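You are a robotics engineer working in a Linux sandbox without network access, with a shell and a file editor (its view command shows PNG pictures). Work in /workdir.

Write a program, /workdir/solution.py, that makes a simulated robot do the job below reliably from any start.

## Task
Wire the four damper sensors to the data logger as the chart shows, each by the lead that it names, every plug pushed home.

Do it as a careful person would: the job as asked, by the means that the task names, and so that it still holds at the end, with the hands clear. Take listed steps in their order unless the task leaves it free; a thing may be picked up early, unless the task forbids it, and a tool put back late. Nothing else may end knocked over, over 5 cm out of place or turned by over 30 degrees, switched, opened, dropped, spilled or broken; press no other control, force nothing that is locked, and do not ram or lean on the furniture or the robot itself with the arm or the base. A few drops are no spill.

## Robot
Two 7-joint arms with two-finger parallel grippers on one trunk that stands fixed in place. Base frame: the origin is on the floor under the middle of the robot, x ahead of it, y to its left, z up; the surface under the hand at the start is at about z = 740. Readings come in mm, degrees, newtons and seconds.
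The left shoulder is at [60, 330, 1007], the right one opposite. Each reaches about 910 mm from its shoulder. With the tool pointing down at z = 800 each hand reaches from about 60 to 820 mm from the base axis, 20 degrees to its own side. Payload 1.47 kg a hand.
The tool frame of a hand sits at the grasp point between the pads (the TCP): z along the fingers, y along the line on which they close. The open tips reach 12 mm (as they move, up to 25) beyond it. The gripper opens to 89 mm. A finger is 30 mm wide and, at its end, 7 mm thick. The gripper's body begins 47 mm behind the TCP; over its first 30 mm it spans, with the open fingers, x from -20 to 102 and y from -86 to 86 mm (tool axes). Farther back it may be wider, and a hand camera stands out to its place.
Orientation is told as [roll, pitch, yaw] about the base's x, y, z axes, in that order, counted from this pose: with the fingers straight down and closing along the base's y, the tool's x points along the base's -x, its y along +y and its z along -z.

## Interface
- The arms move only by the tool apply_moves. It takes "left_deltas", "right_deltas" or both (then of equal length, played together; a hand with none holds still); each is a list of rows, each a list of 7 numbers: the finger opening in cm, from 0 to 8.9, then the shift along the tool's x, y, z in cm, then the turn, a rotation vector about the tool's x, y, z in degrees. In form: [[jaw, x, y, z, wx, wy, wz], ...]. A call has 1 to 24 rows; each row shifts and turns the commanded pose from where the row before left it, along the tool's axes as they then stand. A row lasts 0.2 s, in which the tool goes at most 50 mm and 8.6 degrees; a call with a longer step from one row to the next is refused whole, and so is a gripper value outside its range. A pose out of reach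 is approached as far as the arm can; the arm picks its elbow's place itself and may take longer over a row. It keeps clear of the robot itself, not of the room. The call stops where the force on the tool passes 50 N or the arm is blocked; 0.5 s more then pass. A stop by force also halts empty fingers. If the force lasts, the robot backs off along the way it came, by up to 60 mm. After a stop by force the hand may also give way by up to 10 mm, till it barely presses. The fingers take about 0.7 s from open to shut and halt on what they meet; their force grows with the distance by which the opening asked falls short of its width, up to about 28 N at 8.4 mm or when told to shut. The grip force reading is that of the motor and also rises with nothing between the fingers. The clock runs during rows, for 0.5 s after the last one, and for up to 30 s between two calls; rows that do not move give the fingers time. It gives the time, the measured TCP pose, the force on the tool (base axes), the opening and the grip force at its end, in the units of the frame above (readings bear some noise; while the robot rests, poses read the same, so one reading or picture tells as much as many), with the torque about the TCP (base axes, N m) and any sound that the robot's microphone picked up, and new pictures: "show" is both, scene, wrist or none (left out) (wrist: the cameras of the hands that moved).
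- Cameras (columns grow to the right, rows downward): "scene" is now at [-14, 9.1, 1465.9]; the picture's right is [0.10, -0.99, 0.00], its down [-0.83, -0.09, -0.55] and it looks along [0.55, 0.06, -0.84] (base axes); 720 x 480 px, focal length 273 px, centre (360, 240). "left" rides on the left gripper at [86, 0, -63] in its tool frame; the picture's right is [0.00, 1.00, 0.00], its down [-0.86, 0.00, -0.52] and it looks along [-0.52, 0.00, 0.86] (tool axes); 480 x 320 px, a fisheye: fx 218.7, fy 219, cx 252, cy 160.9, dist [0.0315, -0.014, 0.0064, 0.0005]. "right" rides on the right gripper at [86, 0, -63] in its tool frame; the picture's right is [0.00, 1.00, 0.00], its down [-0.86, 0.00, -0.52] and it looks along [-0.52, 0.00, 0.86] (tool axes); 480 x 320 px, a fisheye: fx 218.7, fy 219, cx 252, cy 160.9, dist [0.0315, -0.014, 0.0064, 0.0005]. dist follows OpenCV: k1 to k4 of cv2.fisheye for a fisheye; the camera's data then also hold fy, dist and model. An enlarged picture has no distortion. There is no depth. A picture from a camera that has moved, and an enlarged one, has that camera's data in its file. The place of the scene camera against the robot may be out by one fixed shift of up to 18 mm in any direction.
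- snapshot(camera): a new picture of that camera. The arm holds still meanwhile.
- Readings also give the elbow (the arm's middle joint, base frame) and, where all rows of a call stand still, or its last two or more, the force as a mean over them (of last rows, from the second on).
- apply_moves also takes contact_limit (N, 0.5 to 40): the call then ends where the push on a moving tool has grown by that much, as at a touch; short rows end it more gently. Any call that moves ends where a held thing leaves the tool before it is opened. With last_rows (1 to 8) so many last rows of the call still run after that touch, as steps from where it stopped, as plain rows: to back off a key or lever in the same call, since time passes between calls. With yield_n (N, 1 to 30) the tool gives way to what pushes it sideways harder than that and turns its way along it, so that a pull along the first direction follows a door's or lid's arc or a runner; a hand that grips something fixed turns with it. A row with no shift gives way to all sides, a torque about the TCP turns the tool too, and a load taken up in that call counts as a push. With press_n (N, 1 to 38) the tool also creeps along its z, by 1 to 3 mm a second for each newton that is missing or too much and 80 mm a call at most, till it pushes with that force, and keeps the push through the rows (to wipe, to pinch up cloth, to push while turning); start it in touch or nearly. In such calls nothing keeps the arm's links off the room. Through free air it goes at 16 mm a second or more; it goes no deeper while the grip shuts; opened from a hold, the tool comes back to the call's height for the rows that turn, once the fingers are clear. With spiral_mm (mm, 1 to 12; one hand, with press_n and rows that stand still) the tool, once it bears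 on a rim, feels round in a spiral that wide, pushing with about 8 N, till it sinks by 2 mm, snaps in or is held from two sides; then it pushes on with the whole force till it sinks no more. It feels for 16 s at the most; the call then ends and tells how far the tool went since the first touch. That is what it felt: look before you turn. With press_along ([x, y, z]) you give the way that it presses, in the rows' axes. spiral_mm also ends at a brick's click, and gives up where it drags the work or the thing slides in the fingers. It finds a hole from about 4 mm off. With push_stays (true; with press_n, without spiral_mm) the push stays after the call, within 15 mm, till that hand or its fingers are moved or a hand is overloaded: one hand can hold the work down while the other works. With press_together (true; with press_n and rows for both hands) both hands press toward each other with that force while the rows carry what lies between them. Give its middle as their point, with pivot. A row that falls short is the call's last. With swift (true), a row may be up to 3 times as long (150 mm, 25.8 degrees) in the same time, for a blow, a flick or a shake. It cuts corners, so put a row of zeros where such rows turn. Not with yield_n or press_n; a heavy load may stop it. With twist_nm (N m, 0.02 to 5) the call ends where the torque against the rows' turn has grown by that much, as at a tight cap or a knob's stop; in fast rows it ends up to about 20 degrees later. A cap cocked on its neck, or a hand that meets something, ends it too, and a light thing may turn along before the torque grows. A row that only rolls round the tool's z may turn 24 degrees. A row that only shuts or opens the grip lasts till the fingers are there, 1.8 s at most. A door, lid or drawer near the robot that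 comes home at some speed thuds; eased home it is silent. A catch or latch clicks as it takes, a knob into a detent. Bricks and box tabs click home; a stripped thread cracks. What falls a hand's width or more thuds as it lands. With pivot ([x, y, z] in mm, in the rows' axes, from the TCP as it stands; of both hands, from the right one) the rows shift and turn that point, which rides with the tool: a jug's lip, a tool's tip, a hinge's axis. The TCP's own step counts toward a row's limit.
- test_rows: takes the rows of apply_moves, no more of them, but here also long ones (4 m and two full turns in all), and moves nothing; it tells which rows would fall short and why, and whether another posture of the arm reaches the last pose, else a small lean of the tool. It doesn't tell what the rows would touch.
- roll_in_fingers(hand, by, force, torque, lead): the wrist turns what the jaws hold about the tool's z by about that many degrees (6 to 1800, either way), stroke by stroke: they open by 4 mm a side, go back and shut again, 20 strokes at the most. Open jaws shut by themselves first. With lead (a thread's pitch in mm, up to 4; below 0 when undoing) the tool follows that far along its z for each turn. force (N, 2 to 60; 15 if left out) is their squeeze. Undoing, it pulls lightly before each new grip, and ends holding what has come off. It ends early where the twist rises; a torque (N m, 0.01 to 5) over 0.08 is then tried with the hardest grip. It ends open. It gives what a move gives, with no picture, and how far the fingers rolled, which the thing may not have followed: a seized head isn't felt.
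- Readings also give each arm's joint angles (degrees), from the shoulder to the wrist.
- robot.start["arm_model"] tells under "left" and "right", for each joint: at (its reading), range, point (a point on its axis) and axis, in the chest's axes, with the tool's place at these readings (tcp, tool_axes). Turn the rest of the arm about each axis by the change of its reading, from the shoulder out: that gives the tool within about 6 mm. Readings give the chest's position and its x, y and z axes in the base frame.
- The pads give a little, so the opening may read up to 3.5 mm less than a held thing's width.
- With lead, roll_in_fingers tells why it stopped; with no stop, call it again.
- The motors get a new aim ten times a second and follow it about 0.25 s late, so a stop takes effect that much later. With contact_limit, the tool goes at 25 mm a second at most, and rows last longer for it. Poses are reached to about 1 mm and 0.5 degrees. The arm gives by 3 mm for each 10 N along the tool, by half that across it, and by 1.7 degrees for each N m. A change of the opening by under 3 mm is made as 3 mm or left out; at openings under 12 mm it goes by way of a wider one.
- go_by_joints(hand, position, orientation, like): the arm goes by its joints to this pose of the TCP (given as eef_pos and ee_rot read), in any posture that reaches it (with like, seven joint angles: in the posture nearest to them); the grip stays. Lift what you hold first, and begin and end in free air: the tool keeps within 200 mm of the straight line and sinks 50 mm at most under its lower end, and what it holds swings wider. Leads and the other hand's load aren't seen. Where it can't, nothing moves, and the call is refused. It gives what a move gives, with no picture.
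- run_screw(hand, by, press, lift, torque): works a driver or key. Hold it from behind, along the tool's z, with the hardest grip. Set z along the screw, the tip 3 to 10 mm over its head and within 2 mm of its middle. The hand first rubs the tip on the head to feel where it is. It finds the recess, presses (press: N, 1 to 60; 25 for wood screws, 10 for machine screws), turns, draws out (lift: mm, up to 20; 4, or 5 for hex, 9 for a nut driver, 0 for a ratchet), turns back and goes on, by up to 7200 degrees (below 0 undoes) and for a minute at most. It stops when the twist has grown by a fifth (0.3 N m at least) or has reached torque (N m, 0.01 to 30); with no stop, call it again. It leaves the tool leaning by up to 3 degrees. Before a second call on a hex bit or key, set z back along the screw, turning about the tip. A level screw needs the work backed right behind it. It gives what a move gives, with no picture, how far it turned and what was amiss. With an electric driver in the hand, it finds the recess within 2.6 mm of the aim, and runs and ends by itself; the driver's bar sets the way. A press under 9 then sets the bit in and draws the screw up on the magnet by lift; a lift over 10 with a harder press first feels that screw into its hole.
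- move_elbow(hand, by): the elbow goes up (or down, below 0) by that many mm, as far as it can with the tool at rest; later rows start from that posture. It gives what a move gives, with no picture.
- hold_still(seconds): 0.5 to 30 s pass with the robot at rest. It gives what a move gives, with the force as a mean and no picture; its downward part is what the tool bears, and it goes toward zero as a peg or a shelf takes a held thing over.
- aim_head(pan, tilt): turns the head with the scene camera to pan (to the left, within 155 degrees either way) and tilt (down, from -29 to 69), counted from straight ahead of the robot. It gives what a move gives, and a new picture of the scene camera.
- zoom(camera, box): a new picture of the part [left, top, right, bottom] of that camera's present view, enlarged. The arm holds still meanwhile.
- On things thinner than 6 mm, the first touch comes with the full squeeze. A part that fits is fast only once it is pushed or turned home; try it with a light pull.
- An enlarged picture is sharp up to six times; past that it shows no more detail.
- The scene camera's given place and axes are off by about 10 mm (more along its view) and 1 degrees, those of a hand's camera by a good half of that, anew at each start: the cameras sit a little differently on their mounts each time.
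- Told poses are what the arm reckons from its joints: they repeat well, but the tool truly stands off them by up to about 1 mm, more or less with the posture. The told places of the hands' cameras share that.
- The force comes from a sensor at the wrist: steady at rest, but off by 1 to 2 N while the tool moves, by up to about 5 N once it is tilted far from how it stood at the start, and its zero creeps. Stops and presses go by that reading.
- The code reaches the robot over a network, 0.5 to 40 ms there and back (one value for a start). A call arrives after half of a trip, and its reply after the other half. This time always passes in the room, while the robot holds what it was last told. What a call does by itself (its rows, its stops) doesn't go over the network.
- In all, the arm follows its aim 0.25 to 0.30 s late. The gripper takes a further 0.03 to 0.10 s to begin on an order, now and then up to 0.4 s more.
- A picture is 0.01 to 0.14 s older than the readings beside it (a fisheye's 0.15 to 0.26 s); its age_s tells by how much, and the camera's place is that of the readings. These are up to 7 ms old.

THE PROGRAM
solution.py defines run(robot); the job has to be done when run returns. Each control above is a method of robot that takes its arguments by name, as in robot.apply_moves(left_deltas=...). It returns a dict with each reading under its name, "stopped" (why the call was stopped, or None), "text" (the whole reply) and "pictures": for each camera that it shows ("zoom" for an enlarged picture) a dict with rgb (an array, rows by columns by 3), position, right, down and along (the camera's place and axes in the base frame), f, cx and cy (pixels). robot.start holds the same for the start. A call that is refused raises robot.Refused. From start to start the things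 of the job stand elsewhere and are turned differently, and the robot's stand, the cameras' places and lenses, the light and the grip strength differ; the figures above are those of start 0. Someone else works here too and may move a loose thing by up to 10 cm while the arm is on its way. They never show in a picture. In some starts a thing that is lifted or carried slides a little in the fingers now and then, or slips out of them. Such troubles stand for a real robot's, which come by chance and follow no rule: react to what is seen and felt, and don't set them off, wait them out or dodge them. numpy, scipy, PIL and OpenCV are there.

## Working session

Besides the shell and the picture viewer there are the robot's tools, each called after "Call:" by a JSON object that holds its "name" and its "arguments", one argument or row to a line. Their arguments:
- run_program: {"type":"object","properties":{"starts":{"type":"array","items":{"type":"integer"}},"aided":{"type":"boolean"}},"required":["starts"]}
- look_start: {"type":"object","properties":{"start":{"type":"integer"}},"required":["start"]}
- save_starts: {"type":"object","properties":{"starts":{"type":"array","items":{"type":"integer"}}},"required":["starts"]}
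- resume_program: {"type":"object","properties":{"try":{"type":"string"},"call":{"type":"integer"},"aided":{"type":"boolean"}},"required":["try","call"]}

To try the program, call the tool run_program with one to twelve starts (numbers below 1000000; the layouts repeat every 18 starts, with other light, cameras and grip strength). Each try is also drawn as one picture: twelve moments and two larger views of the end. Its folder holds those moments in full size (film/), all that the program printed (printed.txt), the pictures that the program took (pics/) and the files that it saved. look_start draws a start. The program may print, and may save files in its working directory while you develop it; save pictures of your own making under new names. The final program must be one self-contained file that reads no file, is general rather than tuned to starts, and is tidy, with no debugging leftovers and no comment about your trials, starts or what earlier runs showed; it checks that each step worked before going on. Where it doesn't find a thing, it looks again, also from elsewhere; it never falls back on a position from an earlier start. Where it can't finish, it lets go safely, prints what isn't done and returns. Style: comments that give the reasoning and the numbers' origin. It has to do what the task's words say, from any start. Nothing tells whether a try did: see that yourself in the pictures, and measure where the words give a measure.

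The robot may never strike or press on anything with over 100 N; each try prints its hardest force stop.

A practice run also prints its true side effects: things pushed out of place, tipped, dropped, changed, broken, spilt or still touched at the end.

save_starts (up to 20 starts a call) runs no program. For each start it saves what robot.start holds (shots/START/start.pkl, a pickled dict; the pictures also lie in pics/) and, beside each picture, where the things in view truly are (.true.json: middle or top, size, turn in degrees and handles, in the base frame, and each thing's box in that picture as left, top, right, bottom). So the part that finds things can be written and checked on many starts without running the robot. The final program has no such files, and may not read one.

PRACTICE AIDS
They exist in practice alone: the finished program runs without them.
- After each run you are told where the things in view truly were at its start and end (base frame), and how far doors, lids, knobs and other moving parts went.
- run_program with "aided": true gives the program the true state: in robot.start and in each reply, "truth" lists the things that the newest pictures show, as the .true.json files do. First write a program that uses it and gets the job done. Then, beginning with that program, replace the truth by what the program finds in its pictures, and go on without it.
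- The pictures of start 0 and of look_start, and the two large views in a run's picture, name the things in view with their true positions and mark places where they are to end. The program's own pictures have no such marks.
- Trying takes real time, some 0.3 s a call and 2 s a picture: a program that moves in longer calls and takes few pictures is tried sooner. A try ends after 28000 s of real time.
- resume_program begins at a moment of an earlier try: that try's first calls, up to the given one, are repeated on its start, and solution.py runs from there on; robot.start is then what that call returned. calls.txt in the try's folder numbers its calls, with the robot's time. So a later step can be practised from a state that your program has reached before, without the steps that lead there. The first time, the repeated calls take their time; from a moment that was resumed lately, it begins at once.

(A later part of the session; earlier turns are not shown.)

```bash
cd /workdir; ls; wc -l src/*.py; cat build.sh; cat src/a_head.py src/b_rig.py
```

```text
ba1.py
build.sh
cal.py
core.py
ev.sh
grasps.py
held.py
held2.py
held3.py
heldpics.py
inhand.py
lay.py
lib0.py
m.py
names.py
old_e_job.py
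old_solution_012.py
pics
runs
shots
solution.py
src
start0
surveys.py
sv
t1.py
t2.py
t3.py
t4.py
t5.py
t6.py
t7.py
t8.py
tools.py
v
  204 src/a_head.py
  175 src/b_rig.py
  226 src/c_plug.py
  191 src/d_hand.py
   99 src/e_grasp.py
  499 src/f_job.py
 1394 total
#!/bin/bash
cd /workdir; cat src/[a-y]_*.py > core.py
"""Wire the four damper sensors to the data logger as the chart shows.

The scene camera finds the sockets, reads the chart and keeps track of the
plugs.  The plugs are then taken one at a time: a hand camera measures the
plug, the hand takes it from above by its square body, feels for the front of
the box with the pin, lines the pin up with the socket in one picture and
pushes it straight home.  Lengths are in mm, angles in degrees, forces in N,
and places are in the base frame unless a comment says otherwise.
"""
from itertools import product

import cv2
import numpy as np
from scipy import ndimage
from scipy.optimize import least_squares, linear_sum_assignment, minimize
from scipy.spatial.transform import Rotation

X, Y, Z = np.eye(3)
TABLE_Z = 740.0                     # given with the task

# The rig is one bolted unit with its sockets in a row that faces the robot.
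# Its sizes were measured in camera pictures and by touch.
SOCKET_Y = np.array([330, 230, 93, 31, -31, -93, -230, -330])      # from the logger's middle
SENSORS, CHANNELS = (0, 1, 6, 7), (2, 3, 4, 5)                     # indices into SOCKET_Y
SOCKET_Z = TABLE_Z + 45
SOCKET_RADIUS = 3.1
BOX_TOP = TABLE_Z + 88
BOX_DEPTH = 65
BENCH_FRONT = 275                   # from the boxes' fronts to the bench's near edge
TRAVEL_Z = TABLE_Z + 120            # of the TCP: the fingertips and a held plug then clear the boxes

# A plug along its axis, from its middle (measured in enlarged pictures): the
# black boot from -27 to -15, the coloured square body to 9, the metal collar
# to 17 and the pin to 27.
BODY_WIDTH = 15.0
BODY_MIDDLE = -3.0
PIN_TIP = 27.0
PIN_LENGTH = 10.0
CABLE_WIDTH = 4.3
LEAD_SPAN = 500.0                   # a straight lead's plugs are 540 apart

HUES = {"red": 0, "yellow": 48, "green": 140, "blue": 222}   # of the leads, in degrees

MOST_FAILURES = 7                   # tries for one socket, before it is given up


class Trouble(Exception):
    """A step did not work out; the text says which."""


def unit(v):
    return v / np.linalg.norm(v)


def heading(yaw):
    return np.array([np.cos(np.radians(yaw)), np.sin(np.radians(yaw)), 0.0])


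def turned(roll, pitch, yaw):
    return Rotation.from_euler("xyz", [roll, pitch, yaw], degrees=True).as_matrix()


def tool_axes(roll, pitch, yaw):
    """The tool's axes, as columns, for an orientation as the robot tells it."""
    return turned(roll, pitch, yaw) @ np.diag([-1.0, 1.0, -1.0])


def tool_angles(axes):
    return Rotation.from_matrix(axes @ np.diag([-1.0, 1.0, -1.0])).as_euler("xyz", degrees=True)


def ramp(value, low, high):
    return np.clip((value - low) / (high - low), 0, 1)


# ------------------------------------------------------------------ pictures

class View:
    """A picture and its camera, whose told place is corrected by `fix`.

    `fix` is a shift (mm) and a rotation vector (degrees) in the camera's
    mount, that is in the axes `mount`: the tool's for a hand camera.
    """

    def __init__(self, picture, fix=np.zeros(6), mount=np.eye(3)):
        self.picture, self.mount, self.rgb = picture, mount, picture["rgb"]
        told = np.array([picture["right"], picture["down"], picture["along"]], float)
        self.axes = Rotation.from_rotvec(mount @ fix[3:], degrees=True).apply(told)
        self.eye = np.array(picture["position"], float) + mount @ fix[:3]
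        self.focal = np.array([picture["f"], picture.get("fy", picture["f"])], float)
        self.centre = np.array([picture["cx"], picture["cy"]], float)

    def fixed(self, fix):
        return View(self.picture, fix, self.mount)

    @property
    def sight(self):
        """The way that the middle of the picture looks."""
        return np.append((np.array(self.rgb.shape[1::-1]) / 2 - self.centre) / self.focal, 1) @ self.axes

    def project(self, points):
        d = (np.asarray(points, float) - self.eye) @ self.axes.T
        if self.picture.get("model") == "fisheye":
            r = np.hypot(d[..., :1], d[..., 1:2]) + 1e-9
            angle = np.arctan2(r, d[..., 2:])
            bent = angle * np.polyval([*self.picture["dist"][::-1], 1], angle ** 2)
            return self.centre + self.focal * d[..., :2] * bent / r
        return self.centre + self.focal * d[..., :2] / d[..., 2:]

    def slide_to(self, point, on_plane, normal=Z):
        """Where the line of sight through `point` meets a plane."""
        ray = point - self.eye
        return self.eye + ray * ((on_plane - self.eye) @ normal) / (ray @ normal)

    def box(self, point, half_width):
        """The zoom box that shows `half_width` mm to both sides of a point."""
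        half = half_width * self.focal[0] / np.linalg.norm(point - self.eye)
        if self.picture.get("model") != "fisheye":
            half = half_width * self.focal[0] / ((point - self.eye) @ self.axes[2])
            half = np.array([half, half * self.rgb.shape[0] / self.rgb.shape[1]])
        size = np.array(self.rgb.shape[1::-1])
        half = np.minimum(half, size / 2)
        middle = np.clip(self.project(point), half, size - half)
        return [int(round(c)) for c in (*(middle - half), *(middle + half))]


def camera_fix(view, points, pixels, shift, turn):
    """The correction with which the view sees `points` at `pixels`.

    `shift` and `turn` are the errors that the task gives for that camera.
    """
    likely = np.repeat([shift, turn], 3)
    result = least_squares(lambda fix: np.append(2 * (view.fixed(fix).project(points) - pixels), fix / likely),
                           np.zeros(6))
    if np.abs(result.fun).max() > 5:
        raise Trouble("a camera's picture does not agree with the known sizes")
    return result.x


def sheet(middle, right, down, half_width, half_height, step):
    """A grid of points on a plane, laid out like the pixels of a picture."""
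    across = np.arange(-half_width, half_width + 1e-6, step)
    along = np.arange(-half_height, half_height + 1e-6, step)
    return middle + across[None, :, None] * right + along[:, None, None] * down


def flatten(views, points):
    """What the views show at a grid of points (0..1; black where none does)."""
    flat = np.zeros(points.shape, np.float32)
    best = np.zeros(points.shape[:2])
    for view in views:
        uv = view.project(points).astype(np.float32)
        inside = np.minimum(uv, np.array(view.rgb.shape[1::-1]) - uv).min(axis=2)
        part = cv2.remap(view.rgb, uv[..., 0] - 0.5, uv[..., 1] - 0.5, cv2.INTER_LINEAR,
                         borderMode=cv2.BORDER_REPLICATE)
        flat[inside > best] = part[inside > best] / 255
        best = np.maximum(best, inside)
    return flat


def to_hsv(rgb, blur=0.8):
    rgb = rgb.astype(np.float32) / (255 if rgb.dtype == np.uint8 else 1)
    return cv2.split(cv2.cvtColor(cv2.GaussianBlur(rgb, (0, 0), blur), cv2.COLOR_RGB2HSV))


def colourness(hsv, colour):
    """How surely (0..1) each pixel has a lead's colour.

    Even with a sheen the leads are saturated by 0.45, the bench by 0.25 at most.
    Near black the grain alone gives saturation, so some chroma is needed too.
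    The navy logger has the blue lead's hue, but its saturation and chroma add
    up to 0.7 or 0.8, those of the lead to over 1.
    """
    hue, saturation, value = hsv
    off = np.abs((hue - HUES[colour] + 180) % 360 - 180)
    chroma = saturation * value
    vivid = ramp(saturation + chroma, 0.82, 0.95) if colour == "blue" else ramp(saturation, 0.27, 0.44)
    return ramp(off, 35, 22) * vivid * ramp(chroma, 0.04, 0.09)


def disc(size):
    return cv2.getStructuringElement(cv2.MORPH_ELLIPSE, (int(size) | 1,) * 2)


def socket_score(flat, step):
    """How much each pixel of a box's front looks like a socket's middle.

    A socket is a dark disc in a light rim, so the picture has to get lighter
    outward all the way round; lettering fails in some directions.
    """
    grey = np.log(cv2.GaussianBlur(flat.mean(axis=2), (0, 0), 0.2 / step) + 0.03)

    def shifted(radius, angle):
        shift = np.float32([[1, 0, radius * np.cos(angle) / step], [0, 1, radius * np.sin(angle) / step]])
        return cv2.warpAffine(grey, shift, grey.shape[::-1], flags=cv2.INTER_LINEAR | cv2.WARP_INVERSE_MAP,
                              borderMode=cv2.BORDER_REPLICATE)

    rise = np.array([shifted(SOCKET_RADIUS + 0.35, a) - shifted(SOCKET_RADIUS - 0.7, a)
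                     for a in np.linspace(0, 2 * np.pi, 16, endpoint=False)])
    return rise.mean(axis=0) - rise.std(axis=0)


def peak(score):
    return np.unravel_index(np.argmax(score), score.shape)


# ------------------------------------------------------- the rig and the chart

class Rig:
    """Where the rig stands, from its first and last socket."""

    def __init__(self, first, last):
        self.middle = (first + last) / 2
        self.left = unit(first - last)
        self.inward = np.cross(self.left, Z)            # the way the plugs go in
        self.yaw = np.degrees(np.arctan2(self.inward[1], self.inward[0]))
        self.sockets = self.middle + SOCKET_Y[:, None] * self.left

    def depth(self, points):
        """How far points lie behind the boxes' fronts (below 0: before them)."""
        return (points - self.middle) @ self.inward

    def intrusion(self, points, plugged):
        """How far points reach into the rig, with plugs in the given sockets (below 0: how far they stay off)."""
        points = points[points[:, 2] < BOX_TOP + 1]
        across = (points - self.middle) @ self.left
        # The last boxes end 31 mm past their sockets; the frame beyond them stands farther back.
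        depth = self.depth(points) - 50 * (np.abs(across) > SOCKET_Y[0] + 45)
        # A plug sticks out of its socket by 44 mm.
        at_plug = (np.abs(across[:, None] - SOCKET_Y[list(plugged)]) < 22).any(axis=1) & (points[:, 2] < SOCKET_Z + 12)
        return (depth + 46 * at_plug).max(initial=-np.inf)

    def floor_under(self, point):
        """The height of what a thing lies on: the bench, or the lid of a box."""
        half_widths = np.where(np.isin(range(len(SOCKET_Y)), SENSORS), 31, 40)
        on_lid = 0 < self.depth(point) < BOX_DEPTH and np.any(np.abs((point - self.sockets) @ self.left) < half_widths)
        return BOX_TOP if on_lid and point[2] > BOX_TOP else TABLE_Z

    def seated(self, colour, socket):
        """A plug that is home in a socket."""
        return Plug(colour, self.sockets[socket] - (PIN_TIP - PIN_LENGTH) * self.inward, turned(0, 0, self.yaw))


def find_logger(view):
    """The rough middle of the logger's front: it is the largest navy patch over the bench."""
    points = sheet(np.array([550, 0, TABLE_Z + 60]), -Y, -X, 420, 260, 2)
    hue, saturation, _ = to_hsv(flatten([view], points), 1)
    navy = cv2.morphologyEx(np.uint8((np.abs(hue - 222) < 20) & (saturation > 0.4)), cv2.MORPH_OPEN, disc(9))
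    count, labels, stats, _ = cv2.connectedComponentsWithStats(navy)
    if count < 2:
        raise Trouble("the logger is not in sight")
    middle, _, _ = cv2.minAreaRect(np.float32(points[labels == 1 + np.argmax(stats[1:, 4])][:, :2]))
    # The patch takes in the lid, so its middle lies some 28 mm behind the front.
    return np.array([middle[0] - 28, middle[1], SOCKET_Z])


def find_sockets(views, guess):
    """All eight sockets, by laying their known spacing over the front of the rig."""
    step = 0.4
    points = sheet(guess, -Y, -Z, 390, 75, step)
    score = socket_score(flatten(views, points), step)
    # The cap lets no single socket, nor a round letter, outweigh the others.
    near = np.minimum(ndimage.maximum_filter(score, 11), 0.3)[::2, ::2]
    row, column = np.array(near.shape) // 2
    best = (-np.inf, None)
    for scale in np.arange(0.94, 1.07, 0.005):        # the camera's distance may be off by some %
        for slope in np.arange(-0.09, 0.091, 0.005):
            offsets = np.round(np.outer(-SOCKET_Y * scale, [slope, 1]) / (2 * step)).astype(int)
            total = sum(np.roll(near, -o[0], axis=0)[:, column + o[1] - 40:column + o[1] + 41] for o in offsets)
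            i, j = peak(total)
            if total[i, j] > best[0]:
                best = (total[i, j], 2 * (offsets + [i, column + j - 40]))
    found = {}
    for k, (i, j) in enumerate(best[1]):
        window = np.s_[max(i - 8, 0):i + 9, max(j - 8, 0):j + 9]
        if score[window].size and score[window].max() > 0.12:
            found[k] = views[0].slide_to(points[window][peak(score[window])], guess)
    if len(found) < 6:
        raise Trouble("the sockets are not in sight")
    # A straight row through those found also places any that a lead hides.
    line = np.polyfit(SOCKET_Y[list(found)], np.array(list(found.values())), 1)
    return SOCKET_Y[:, None] * line[0] + line[1]


def find_socket(view, guesses, inward, reach):
    """The best socket within `reach` of a guess, on the upright plane through that guess, or None."""
    step, best = 0.2, (0.15, None)          # a socket scores 0.4 to 1, anything else under 0.1
    for guess in guesses:
        points = sheet(guess, np.cross(inward, Z), -Z, reach + 5, reach + 5, step)
        score = socket_score(flatten([view], points), step)
        score[np.linalg.norm(points - guess, axis=2) > reach] = 0
        if score.max() > best[0]:
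            best = (score.max(), points[peak(score)])
    self_score[0] = best[0]  #DBG
    return best[1]
self_score = [0]  #DBG


def ink_of(flat, stroke):
    """Dark lettering (0..1) on a light ground; strokes are under `stroke` pixels wide."""
    grey = flat.max(axis=2)            # the brightest channel, so a coloured lead is no ink
    ground = cv2.morphologyEx(grey, cv2.MORPH_CLOSE, disc(stroke))
    return np.where(ground > 0.7 * np.percentile(ground, 90), 1 - grey / (ground + 1e-3), 0).astype(np.float32)


def chart_bar(hsv, colour):
    """The two ends of a colour's bar on the chart: a long line with a thick block at each end."""
    count, labels, stats, _ = cv2.connectedComponentsWithStats(np.uint8(colourness(hsv, colour) > 0.5))
    for k in 1 + np.argsort(-stats[1:, cv2.CC_STAT_WIDTH]):
        left, _, length, height, _ = stats[k]
        if length < 60 or height > 0.4 * length:
            continue
        bar = labels[:, left:left + length] == k
        thickness, block = bar.sum(axis=0), length // 16
        shaft = np.percentile(thickness[4 * block:-4 * block], 90)
        if min(thickness[block], thickness[-block]) > 1.7 * shaft:
            rows, columns = np.nonzero(bar)
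            line = np.polyfit(columns, rows, 1)
            return [(left + column, np.polyval(line, column)) for column in (-0.5, length - 0.5)]
    raise Trouble("the chart is not in sight")


def cut_word(ink):
    """The letters in a window, without the bits of frame that reach in from its edges."""
    _, labels = cv2.connectedComponents(np.uint8(ink > 0.4))
    edge = np.concatenate([[0], labels[0], labels[-1], labels[:, 0], labels[:, -1]])
    letters = cv2.morphologyEx(np.uint8(~np.isin(labels, edge)), cv2.MORPH_OPEN, disc(3))
    left, top, width, height = cv2.boundingRect(letters)
    return ink[top:top + max(height, 1), left:left + max(width, 1)]


def chart_rows(view):
    """{colour: (sensor word, channel word)}, the words being pictures of their ink."""
    hsv = to_hsv(view.rgb)
    bars = sorted(((chart_bar(hsv, colour), colour) for colour in HUES), key=lambda bar: bar[0][0][1])
    # Seen straight on, with bars 400 pixels long and 140 apart, the frames of
    # the words are 100 high, and 225 wide on the left and 150 on the right.
    seen = np.float32([end for ends, _ in bars for end in ends])
    straight = np.float32([(column, 70 + 140 * row) for row in range(len(bars)) for column in (250, 650)])
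    square, _ = cv2.findHomography(seen, straight)
    if square is None or np.abs(cv2.perspectiveTransform(seen[None], square) - straight).max() > 10:
        raise Trouble("the chart's rows are not in line")
    ink = ink_of(cv2.warpPerspective(view.rgb, square, (830, 140 * len(bars))) / 255, 25)
    return {colour: [cut_word(ink[140 * row + 30:140 * row + 110, left:right])
                     for left, right in ((26, 244), (656, 800))] for row, (_, colour) in enumerate(bars)}


def likeness(word, label):
    """The best correlation of a word with a label (0.4 mm a pixel), at any size of print."""
    def at(width, height):
        sized = cv2.copyMakeBorder(cv2.resize(word, (width, height), interpolation=cv2.INTER_AREA),
                                   3, 3, 6, 6, cv2.BORDER_CONSTANT)
        return cv2.matchTemplate(label, cv2.GaussianBlur(sized, (0, 0), 1), cv2.TM_CCOEFF_NORMED).max()

    _, width, height = max((at(w, h), w, h) for w in range(66, 125, 4) for h in range(14, 35, 4))
    return max(at(w, h) for w in range(width - 3, width + 4) for h in range(height - 2, height + 3))


def read_chart(chart, views, sockets):
    """{colour: (sensor socket, channel socket)}.

    The chart and the labels share one typeface, so the chart's words are
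    matched with the labels as pictures.  Each socket has a label 27 mm over
    it and another on the lid; the better one counts, as a lead may cover one.
    """
    rows = chart_rows(chart)
    labels = [[ink_of(flatten(views, points), 13) for points in
               (sheet(socket + 27 * Z, -Y, -Z, 29, 11, 0.4),
                sheet(socket + (BOX_TOP - SOCKET_Z) * Z + 24 * X, -Y, -X, 29, 19, 0.4))] for socket in sockets]
    wiring = {colour: [] for colour in rows}
    for side, group in enumerate((SENSORS, CHANNELS)):
        fit = np.array([[max(likeness(rows[colour][side], label) for label in labels[k]) for k in group]
                        for colour in rows])
        _, chosen = linear_sum_assignment(fit, maximize=True)
        if np.sum(chosen == fit.argmax(axis=1)) < 3 or np.median(fit.max(axis=1)) < 0.7:
            raise Trouble("the chart's words do not match the labels")
        for colour, k in zip(rows, chosen):
            wiring[colour].append(group[k])
    return wiring
```

```bash
cd /workdir; cat src/c_plug.py src/d_hand.py
```

```text
# --------------------------------------------------------------------- plugs

def arc(s, radius, half_angle, count):
    """Points on a circle round a plug's axis, to both sides of its top."""
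    angles = np.radians(np.linspace(-half_angle, half_angle, count))
    return np.column_stack([np.full(count, s), radius * np.sin(angles), radius * np.cos(angles)])


def square(s, half_width, half_height):
    return np.array([(s, a * half_width, b * half_height) for a in (-1, 1) for b in (-1, 1)])


# The convex parts of a plug, each with what it looks like.  The body's edges are bevelled by 2.5 mm.
PLUG_PARTS = [(look, np.vstack(sections)) for look, *sections in (
    ("coloured", arc(-32, CABLE_WIDTH / 2, 180, 21), arc(-27, CABLE_WIDTH / 2, 180, 21)),
    ("black", arc(-27, 3.0, 180, 21), arc(-15, 4.9, 180, 21)),
    ("coloured", square(-15, 5, 5), *(square(s, *size) for s in (-12.5, 6.5) for size in ((7.5, 5), (5, 7.5))),
     square(9, 5, 5)),
    ("metal", arc(9, 6.5, 180, 21), arc(17, 6.5, 180, 21)))]

# The sharp edges that a hand's camera sees of the plug in its fingers.
PLUG_EDGES = [arc(-27, CABLE_WIDTH / 2, 70, 5), arc(-15, 4.9, 80, 9), arc(9.3, 6.5, 28, 7), arc(17, 6.5, 70, 7),
              *(np.linspace((s, -4.5, z), (s, 4.5, z), 7) for s, z in ((-15, 5), (-12.5, 7.5), (6.5, 7.5))),
              *(np.linspace(first, last, count) * [1, side, 1] for side in (-1, 1) for first, last, count in (
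                  ((-27, 3, 0), (-15, 4.9, 0), 7), ((-15, 5, 5), (-12.5, 5, 7.5), 3), ((-15, 5, -5), (-12.5, 7.5, -5), 3),
                  ((-12.5, 7.5, 5), (6.5, 7.5, 5), 7), ((-12.5, 5, 7.5), (6.5, 5, 7.5), 7), ((6.5, 5, 7.5), (6.5, 7.5, 5), 4)))]


class Plug:
    """A plug's pose: its middle, and its axes (x toward the pin, z up) as columns."""

    def __init__(self, colour, middle, axes):
        self.colour, self.middle, self.axes = colour, middle, axes

    def at(self, s):
        return self.middle + s * self.axes[:, 0]

    def placed(self, points):
        return self.middle + points @ self.axes.T

    @property
    def yaw(self):
        return np.degrees(np.arctan2(self.axes[1, 0], self.axes[0, 0]))

    @property
    def pitch(self):
        """Positive when the pin points down."""
        return -np.degrees(np.arcsin(self.axes[2, 0]))

    def moved(self, change):
        """Shifted and turned about its body's middle, along its own axes."""
        axes = self.axes @ turned(*change[3:])
        return Plug(self.colour, self.at(BODY_MIDDLE) + self.axes @ change[:3] - BODY_MIDDLE * axes[:, 0], axes)


class Outline:
    """Tells how well a plug in a given pose covers its colours in one view."""

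    LOOKS = ("coloured", "black", "metal")

    def __init__(self, view, plug, margin):
        self.view = view
        scale = view.focal[0] / ((plug.middle - view.eye) @ view.axes[2])     # pixels a mm
        ends = view.project([plug.at(-32), plug.at(17)])
        reach = (margin + BODY_WIDTH / 2) * scale
        size = np.array(view.rgb.shape[1::-1])
        self.corner = np.clip(ends.min(axis=0) - reach, 0, size - 2).astype(int)
        right, bottom = np.clip(ends.max(axis=0) + reach, self.corner + 2, size).astype(int)
        self.enlarged = int(np.ceil(3.5 / scale))       # the outline is drawn to 0.3 mm or better
        hsv = to_hsv(cv2.resize(view.rgb[self.corner[1]:bottom, self.corner[0]:right], None,
                                fx=self.enlarged, fy=self.enlarged))
        coloured = colourness(hsv, plug.colour)
        # Another lead may lie over the plug, so its colour counts neither for nor against.
        self.foreign = np.max([colourness(hsv, colour) for colour in HUES if colour != plug.colour], axis=0)
        black = ramp(hsv[2], 0.34, 0.22) * (1 - coloured)
        self.gains = [gain * (1 - self.foreign) for gain in (2 * coloured - 1, black - 0.5 - coloured / 2, -coloured / 2)]
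        self.area = max(cv2.countNonZero(self.draw(plug)[0]), 300 * (scale * self.enlarged) ** 2)

    def draw(self, plug):
        """A mask for each look; the parts nearer to the camera are drawn over the others."""
        canvas = np.zeros(self.foreign.shape, np.uint8)
        eye = (self.view.eye - plug.middle) @ plug.axes[:, 0]
        for look, points in sorted(PLUG_PARTS, key=lambda part: -abs(min(max(eye, part[1][0, 0]), part[1][-1, 0]) - eye)):
            uv = (self.view.project(plug.placed(points)) - self.corner) * self.enlarged - 0.5
            cv2.fillConvexPoly(canvas, cv2.convexHull(np.int32(16 * uv + 0.5)), 1 + self.LOOKS.index(look), shift=4)
        return [cv2.compare(canvas, 1 + k, cv2.CMP_EQ) for k in range(len(self.LOOKS))]

    def match(self, plug):
        """About 1 for a plug that is seen whole, 0 or less for none."""
        return sum(cv2.mean(gain, mask)[0] * cv2.countNonZero(mask)
                   for gain, mask in zip(self.gains, self.draw(plug))) / self.area

    def covered(self, plug):
        """The share of the plug that other leads hide."""
        return cv2.mean(self.foreign, np.max(self.draw(plug), axis=0))[0]


def descend(cost, start, stride, most=200):
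    """A simplex search over the six numbers of a pose."""
    return minimize(cost, start, method="Nelder-Mead", options=dict(
        initial_simplex=start + stride * np.vstack([np.zeros(6), np.eye(6)]), xatol=0.02, fatol=2e-4, maxfev=most))


def fit_plug(views, plug, spread, strides=(0.6, 0.25, 0.1)):
    """The pose that matches the views' colours best, and how well.

    `spread` tells how far the true pose may be from `plug`: along its x, y
    and z and about them.  A slight pull toward `plug` settles what the
    pictures leave open.
    """
    spread = np.array(spread, float)
    outlines = [Outline(view, plug, 6 + 1.5 * spread[:3].max()) for view in views]

    def cost(change):
        moved = plug.moved(change * spread)
        return 0.002 * change @ change - np.mean([outline.match(moved) for outline in outlines])

    change = np.zeros(6)
    for stride in strides:                  # the simplex is renewed, as it stalls in long valleys
        result = descend(cost, change, stride)
        change = result.x
    return plug.moved(change * spread), -result.fun


def fit_edges(view, plug):
    """Lay a held plug's edges on those in the picture.

    The pads and the collar mirror the body's colour, which misleads the fit by
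    colours by up to 4 degrees, 2 mm at the pin's tip; the edges stay true.
    """
    middles = np.vstack([(edge[1:] + edge[:-1]) / 2 for edge in PLUG_EDGES])
    ways = np.vstack([np.diff(edge, axis=0) for edge in PLUG_EDGES])
    spread = np.array([1, 0.4, 1, 3, 3, 1])
    for blur, starts in ((3, np.vstack([np.zeros(6), np.eye(6)[3:5], -np.eye(6)[3:5]])), (1.5, [np.zeros(6)])):
        picture = np.sqrt(cv2.GaussianBlur(np.float32(view.rgb) / 255, (0, 0), blur))   # the root lifts the shade
        slopes = [cv2.Sobel(picture, cv2.CV_32F, *way) * blur / 8 for way in ((1, 0), (0, 1))]
        along = view.project(plug.placed(middles + ways)) - view.project(plug.placed(middles))
        normals = along[:, ::-1] * [1, -1] / np.linalg.norm(along, axis=1, keepdims=True)

        def cost(change):
            uv = np.float32(view.project(plug.moved(change * spread).placed(middles)) - 0.5)[None]
            step = sum(cv2.remap(slope, uv, None, cv2.INTER_LINEAR)[0] * normals[:, k:k + 1]
                       for k, slope in enumerate(slopes))
            return 0.0003 * change @ change - np.mean(np.sqrt(np.linalg.norm(step, axis=1)))

        best = min((descend(cost, start, blur / 6, 400) for start in starts), key=lambda result: result.fun)
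        plug = plug.moved(best.x * spread)
    return plug


class Plan:
    """The leads as seen straight from above, on a level at which plugs lie."""

    def __init__(self, views, middle, half_width, half_length, step):
        self.views, self.step = views, step
        self.points = sheet(middle, -Y, -X, half_width, half_length, step)
        hsv = to_hsv(flatten(views, self.points))
        self.masks = {colour: np.uint8(colourness(hsv, colour) > 0.5) for colour in HUES}
        self.leads = np.max(list(self.masks.values()), axis=0)

    def view_of(self, place):
        return max(self.views, key=lambda view: unit(place - view.eye) @ unit(view.sight))

    def bodies(self, colour):
        """Places where a colour is as thick as a plug's body, and no wider."""
        mask = self.masks[colour]
        # Another lead may lie over the body, and a highlight may bleach its middle.
        whole = cv2.morphologyEx(mask, cv2.MORPH_CLOSE, disc(7 / self.step))
        whole = whole | cv2.dilate(mask, disc(9 / self.step)) * (self.leads > mask)
        whole = ndimage.binary_fill_holes(whole & self.leads) & (cv2.dilate(mask, disc(11 / self.step)) > 0)
        radius = cv2.distanceTransform(np.uint8(whole), cv2.DIST_L2, 5) * self.step
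        share = cv2.blur(np.float32(mask), (int(13 / self.step),) * 2)
        # A plug fills a tenth of the 80 mm round it; the yellow floor and the blue frame fill more.
        crowded = ndimage.uniform_filter(np.float32(mask), int(80 / self.step), mode="constant") > 0.24
        count, labels, stats, _ = cv2.connectedComponentsWithStats(np.uint8((radius > 5) & (share > 0.45)))
        return [np.average(self.points[labels == k], axis=0, weights=radius[labels == k] - 4.9)
                for k in range(1, count) if stats[k, 2:4].max() * self.step < 36 and not crowded[labels == k].any()]

    def plugs(self, rig, colours=HUES):
        """The loose plugs in sight, best match first."""
        found = []
        for colour in colours:
            for place in self.bodies(colour):
                view = self.view_of(place)
                in_front = view.slide_to(place, rig.middle) + (PIN_TIP - PIN_LENGTH - BODY_MIDDLE) * rig.inward
                if np.linalg.norm(rig.sockets - in_front, axis=1).min() < 9:
                    continue                # this one is in a socket
                on_lid = view.slide_to(place, (BOX_TOP + BODY_WIDTH / 2) * Z)
                if rig.floor_under(on_lid) == BOX_TOP:
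                    place = on_lid
                if not 5 - BENCH_FRONT < rig.depth(place) < BOX_DEPTH:
                    continue
                around = [Plug(colour, place - BODY_MIDDLE * heading(yaw), turned(0, 0, yaw))
                          for yaw in range(0, 360, 15)]
                outline = Outline(view, around[0], 35)
                found.append(fit_plug([view], max(around, key=outline.match), (3, 3, 1, 3, 3, 10), [0.6]))
        print("      seen", [(p.colour[0], round(float(m), 2)) for p, m in found])  #DBG
        return [plug for plug, match in sorted(found, key=lambda pair: -pair[1]) if match > 0.45]


def finger_corners(views):
    """The outer corners of the two fingertips, in like views against different backgrounds.

    Only the fingers are dark in all of them, whatever leads and shadows lie behind.
    """
    value = np.max([to_hsv(view.rgb)[2] / np.percentile(view.rgb, 75) for view in views], axis=0)
    middle = value.shape[1] // 2
    level = (np.percentile(value, 5) + np.median(value)) / 2
    count, labels, stats, centres = cv2.connectedComponentsWithStats(
        cv2.morphologyEx(np.uint8(value < level), cv2.MORPH_OPEN, disc(5)))
    corners = []
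    for side in (-1, 1):
        fingers = [k for k in range(1, count) if side * (centres[k, 0] - middle) > 0 and k in labels[-1]]
        if not fingers:
            raise Trouble("a finger is not in sight")
        finger = labels == max(fingers, key=lambda k: stats[k, cv2.CC_STAT_AREA])
        top = np.argmax(finger.any(axis=1))
        # The outer edge is straight for 9 mm (45 pixels) and the end for 4.5 mm (25 pixels).
        rows = np.arange(top + 6, top + 30)
        edge = np.polyfit(rows, [np.flatnonzero(finger[row])[-(side > 0)] + (side > 0) for row in rows], 1)
        columns = int(np.polyval(edge, top)) - side * np.arange(5, 17)
        row = np.argmax(finger[:, columns], axis=0).mean()
        corners.append((np.polyval(edge, row - 0.5), row))
    return np.array(corners)


# --------------------------------------------------------------------- hands

TIP = 25.0                  # the fingertips reach this far past the TCP at the openings used here
FINGER_HALF_WIDTH, FINGER_THICKNESS = 15.0, 7.0                   # given with the task
# At an opening of 60 the tips' outer corners toward the camera (tool axes, as measured).
SPREAD_JAW, SPREAD_CORNER = 60.0, np.array([15.0, 38.0, 20.8])
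WIDE_JAW = 26.0             # leaves 5 mm to each side of a plug
NARROW_JAW = 19.5           # leaves too little for a cable to get between a finger and the plug


class Link:
    """The robot and its latest readings."""

    def __init__(self, robot):
        self.robot, self.now = robot, robot.start

    def call(self, control, **arguments):
        try:
            reply = getattr(self.robot, control)(**arguments)
        except self.robot.Refused as refusal:
            raise Trouble(f"{control} was refused: {refusal}")
        if "left_eef_pos" in reply:
            self.now = reply
        self.truth = reply.get("truth") or getattr(self, "truth", [])  #DBG
        self.count = getattr(self, "count", 0) + 1  #DBG
        return reply

    def zoom(self, camera, box):
        return self.call("zoom", camera=camera, box=box)["pictures"]["zoom"]


class Hand:
    """One arm with its gripper and camera.  A pose is a position and (roll, pitch, yaw)."""

    def __init__(self, link, side):
        self.link, self.side = link, side
        self.outward = 1 if side == "left" else -1
        self.jaw = float(np.clip(self.read("gripper_width"), 0, 89))
        self.fix = np.zeros(6)
        self.load = None                # the plug last taken, in the tool's axes
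        self.zero = np.zeros(3)         # of the force sensor, which creeps
        picture = link.call("snapshot", camera=side)["pictures"][side]
        self.lens = dict(picture, position=(picture["position"] - self.position) @ self.axes,
                         **{way: picture[way] @ self.axes for way in ("right", "down", "along")})

    def read(self, name):
        return np.array(self.link.now[f"{self.side}_{name}"], float)

    @property
    def position(self):
        return self.read("eef_pos")

    @property
    def axes(self):
        return tool_axes(*self.read("ee_rot"))

    @property
    def angles(self):
        roll, pitch, yaw = self.read("ee_rot")
        return np.array([roll, pitch, self.unwound(yaw)])

    def unwound(self, yaw):
        """A yaw in the wrist's range: its last joint ends a little inward of straight ahead."""
        return self.outward * ((self.outward * yaw + 45) % 360 - 45)

    @property
    def force(self):
        return self.read("contact_force") - self.zero

    def tare(self):
        self.zero = self.read("contact_force")

    @property
    def holding(self):
        return self.jaw == 0 and self.read("gripper_width") > BODY_WIDTH - 3

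    @property
    def plug(self):
        """Where the held plug is now."""
        return Plug(self.load.colour, self.position + self.axes @ self.load.middle, self.axes @ self.load.axes)

    @plug.setter
    def plug(self, plug):
        self.load = Plug(plug.colour, (plug.middle - self.position) @ self.axes, self.axes.T @ plug.axes)

    def for_tip(self, place, angles):
        """The pose that brings the held plug's tip to a place."""
        return place - tool_axes(*angles) @ self.load.at(PIN_TIP), angles

    @property
    def camera(self):
        """The hand camera as it stands now, to aim a zoom with."""
        return View(dict(self.lens, position=self.position + self.axes @ self.lens["position"],
                         **{way: self.axes @ self.lens[way] for way in ("right", "down", "along")}),
                    self.fix, self.axes)

    def look(self, point, half_width):
        return View(self.link.zoom(self.side, self.camera.box(point, half_width)), self.fix, self.axes)

    def row(self, shift=(0, 0, 0), turn=(0, 0, 0)):
        return [float(value) for value in (self.jaw / 10, *np.divide(shift, 10), *turn)]

    def rows(self, poses, pace, turn_pace=8, start=None):
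        """Rows along straight lines through the poses, of at most `pace` mm each."""
        rows, (position, angles) = [], start or (self.position, self.angles)
        for goal, (roll, pitch, yaw) in poses:
            way, turn = goal - position, np.array([roll, pitch, self.unwound(yaw)]) - angles
            count = int(np.ceil(max(np.linalg.norm(way) / pace, np.linalg.norm(turn) / turn_pace, 1)))
            for k in range(count):
                before, after = (tool_axes(*(angles + turn * j / count)) for j in (k, k + 1))
                rows.append(self.row(way / count @ before, Rotation.from_matrix(before.T @ after).as_rotvec(degrees=True)))
            position, angles = goal, angles + turn
        return rows

    def play(self, rows, **options):
        for first in range(0, len(rows), 24):
            reply = self.link.call("apply_moves", **{f"{self.side}_deltas": rows[first:first + 24]}, **options)
            if reply["stopped"]:
                break
        return reply

    def reaches(self, *poses):
        reply = self.link.call("test_rows", **{f"{self.side}_deltas": self.rows(poses, 300, 45)[:24]})
        if "every row is in reach" not in reply["text"]: print("      reach", self.side, reply["text"][:200])  #DBG
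        return "every row is in reach" in reply["text"]

    def move(self, *poses, pace=45, within=3.0):
        """Through free air.  A still row lets the arm come to rest before a picture."""
        for _ in range(2):
            reply = self.play(self.rows(poses, pace) + [self.row()])
            if reply["stopped"]:
                raise Trouble(f"the {self.side} hand was stopped: {reply['stopped']}")
            poses = poses[-1:]
            goal, angles = poses[0]
            miss = np.linalg.norm(self.position - goal)
            twist = Rotation.from_matrix(self.axes.T @ tool_axes(*angles)).magnitude()
            if miss < within and twist < np.radians(2):
                return
            if miss > 2: print("      miss %.1f twist %.1f" % (miss, np.degrees(twist)))  #DBG
        if miss > max(within, 4) or twist > np.radians(4):
            raise Trouble(f"the {self.side} hand does not reach {goal.round()}")

    def feel(self, *poses, pace=4.0, limit=3.0):
        """Slowly through the poses; tells whether something was met.

        3 N is the least that stands clear of the force sensor's error in motion.
        """
        return bool(self.play(self.rows(poses, pace), contact_limit=limit)["stopped"])

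    def shift(self, way):
        """A step from the commanded pose, which under load is not the measured one."""
        count = int(np.ceil(max(np.linalg.norm(way) / 8, 1)))
        self.play([self.row(way / count @ self.axes)] * count)

    def grip(self, jaw):
        """Drive the fingers to an opening, and tell where they halt."""
        self.jaw = jaw
        self.play([self.row()])
        return float(self.read("gripper_width"))

    def rise(self, height=TRAVEL_Z):
        """The pose straight up from here, if the hand is lower than that."""
        return [(np.append(self.position[:2], height), self.angles)] * int(self.position[2] < height - 10)

    def park(self):
        """High and to the side, where the scene camera sees past the arm."""
        self.move(*self.rise(), (np.array([250, 420 * self.outward, TABLE_Z + 310]), (0, 0, 45 * self.outward)), within=10)

    def calibrate(self, places):
        """Correct the camera's told place, off by some 6 mm, by where it sees the fingertips."""
        self.jaw, self.fix, box, views = SPREAD_JAW, np.zeros(6), None, []
        for place in places:
            self.move((place, (0, 0, 0)))
            corner = SPREAD_CORNER + (self.read("gripper_width") - SPREAD_JAW) / 2 * Y
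            corners = self.position + np.array([corner * [1, -1, 1], corner]) @ self.axes.T
            box = box or self.camera.box(corners.mean(axis=0), 52)
            views.append(View(self.link.zoom(self.side, box), self.fix, self.axes))
        self.fix = camera_fix(views[-1], corners, finger_corners(views), 6, 0.6)
        print("   ", self.side, "fix", self.fix.round(2))  #DBG


def gripper_outline(jaw):
    """Corners of the gripper's lowest 100 mm in the tool's axes, measured from its silhouette."""
    levels = ((FINGER_HALF_WIDTH, jaw / 2 + FINGER_THICKNESS, TIP),      # tips
              (FINGER_HALF_WIDTH, jaw / 2 + 14, TIP - 9),                # fingers
              (FINGER_HALF_WIDTH, jaw / 2 + 14, TIP - 45),               # their joints
              (20, jaw / 2 + 51, TIP - 70))                              # linkage
    points = [(a * x, b * y, z) for x, y, z in levels for a in (-1, 1) for b in (-1, 0, 1)]
    return np.array(points + [(102, y, TIP - 72) for y in (-30, 30)])   # the camera's bracket
```

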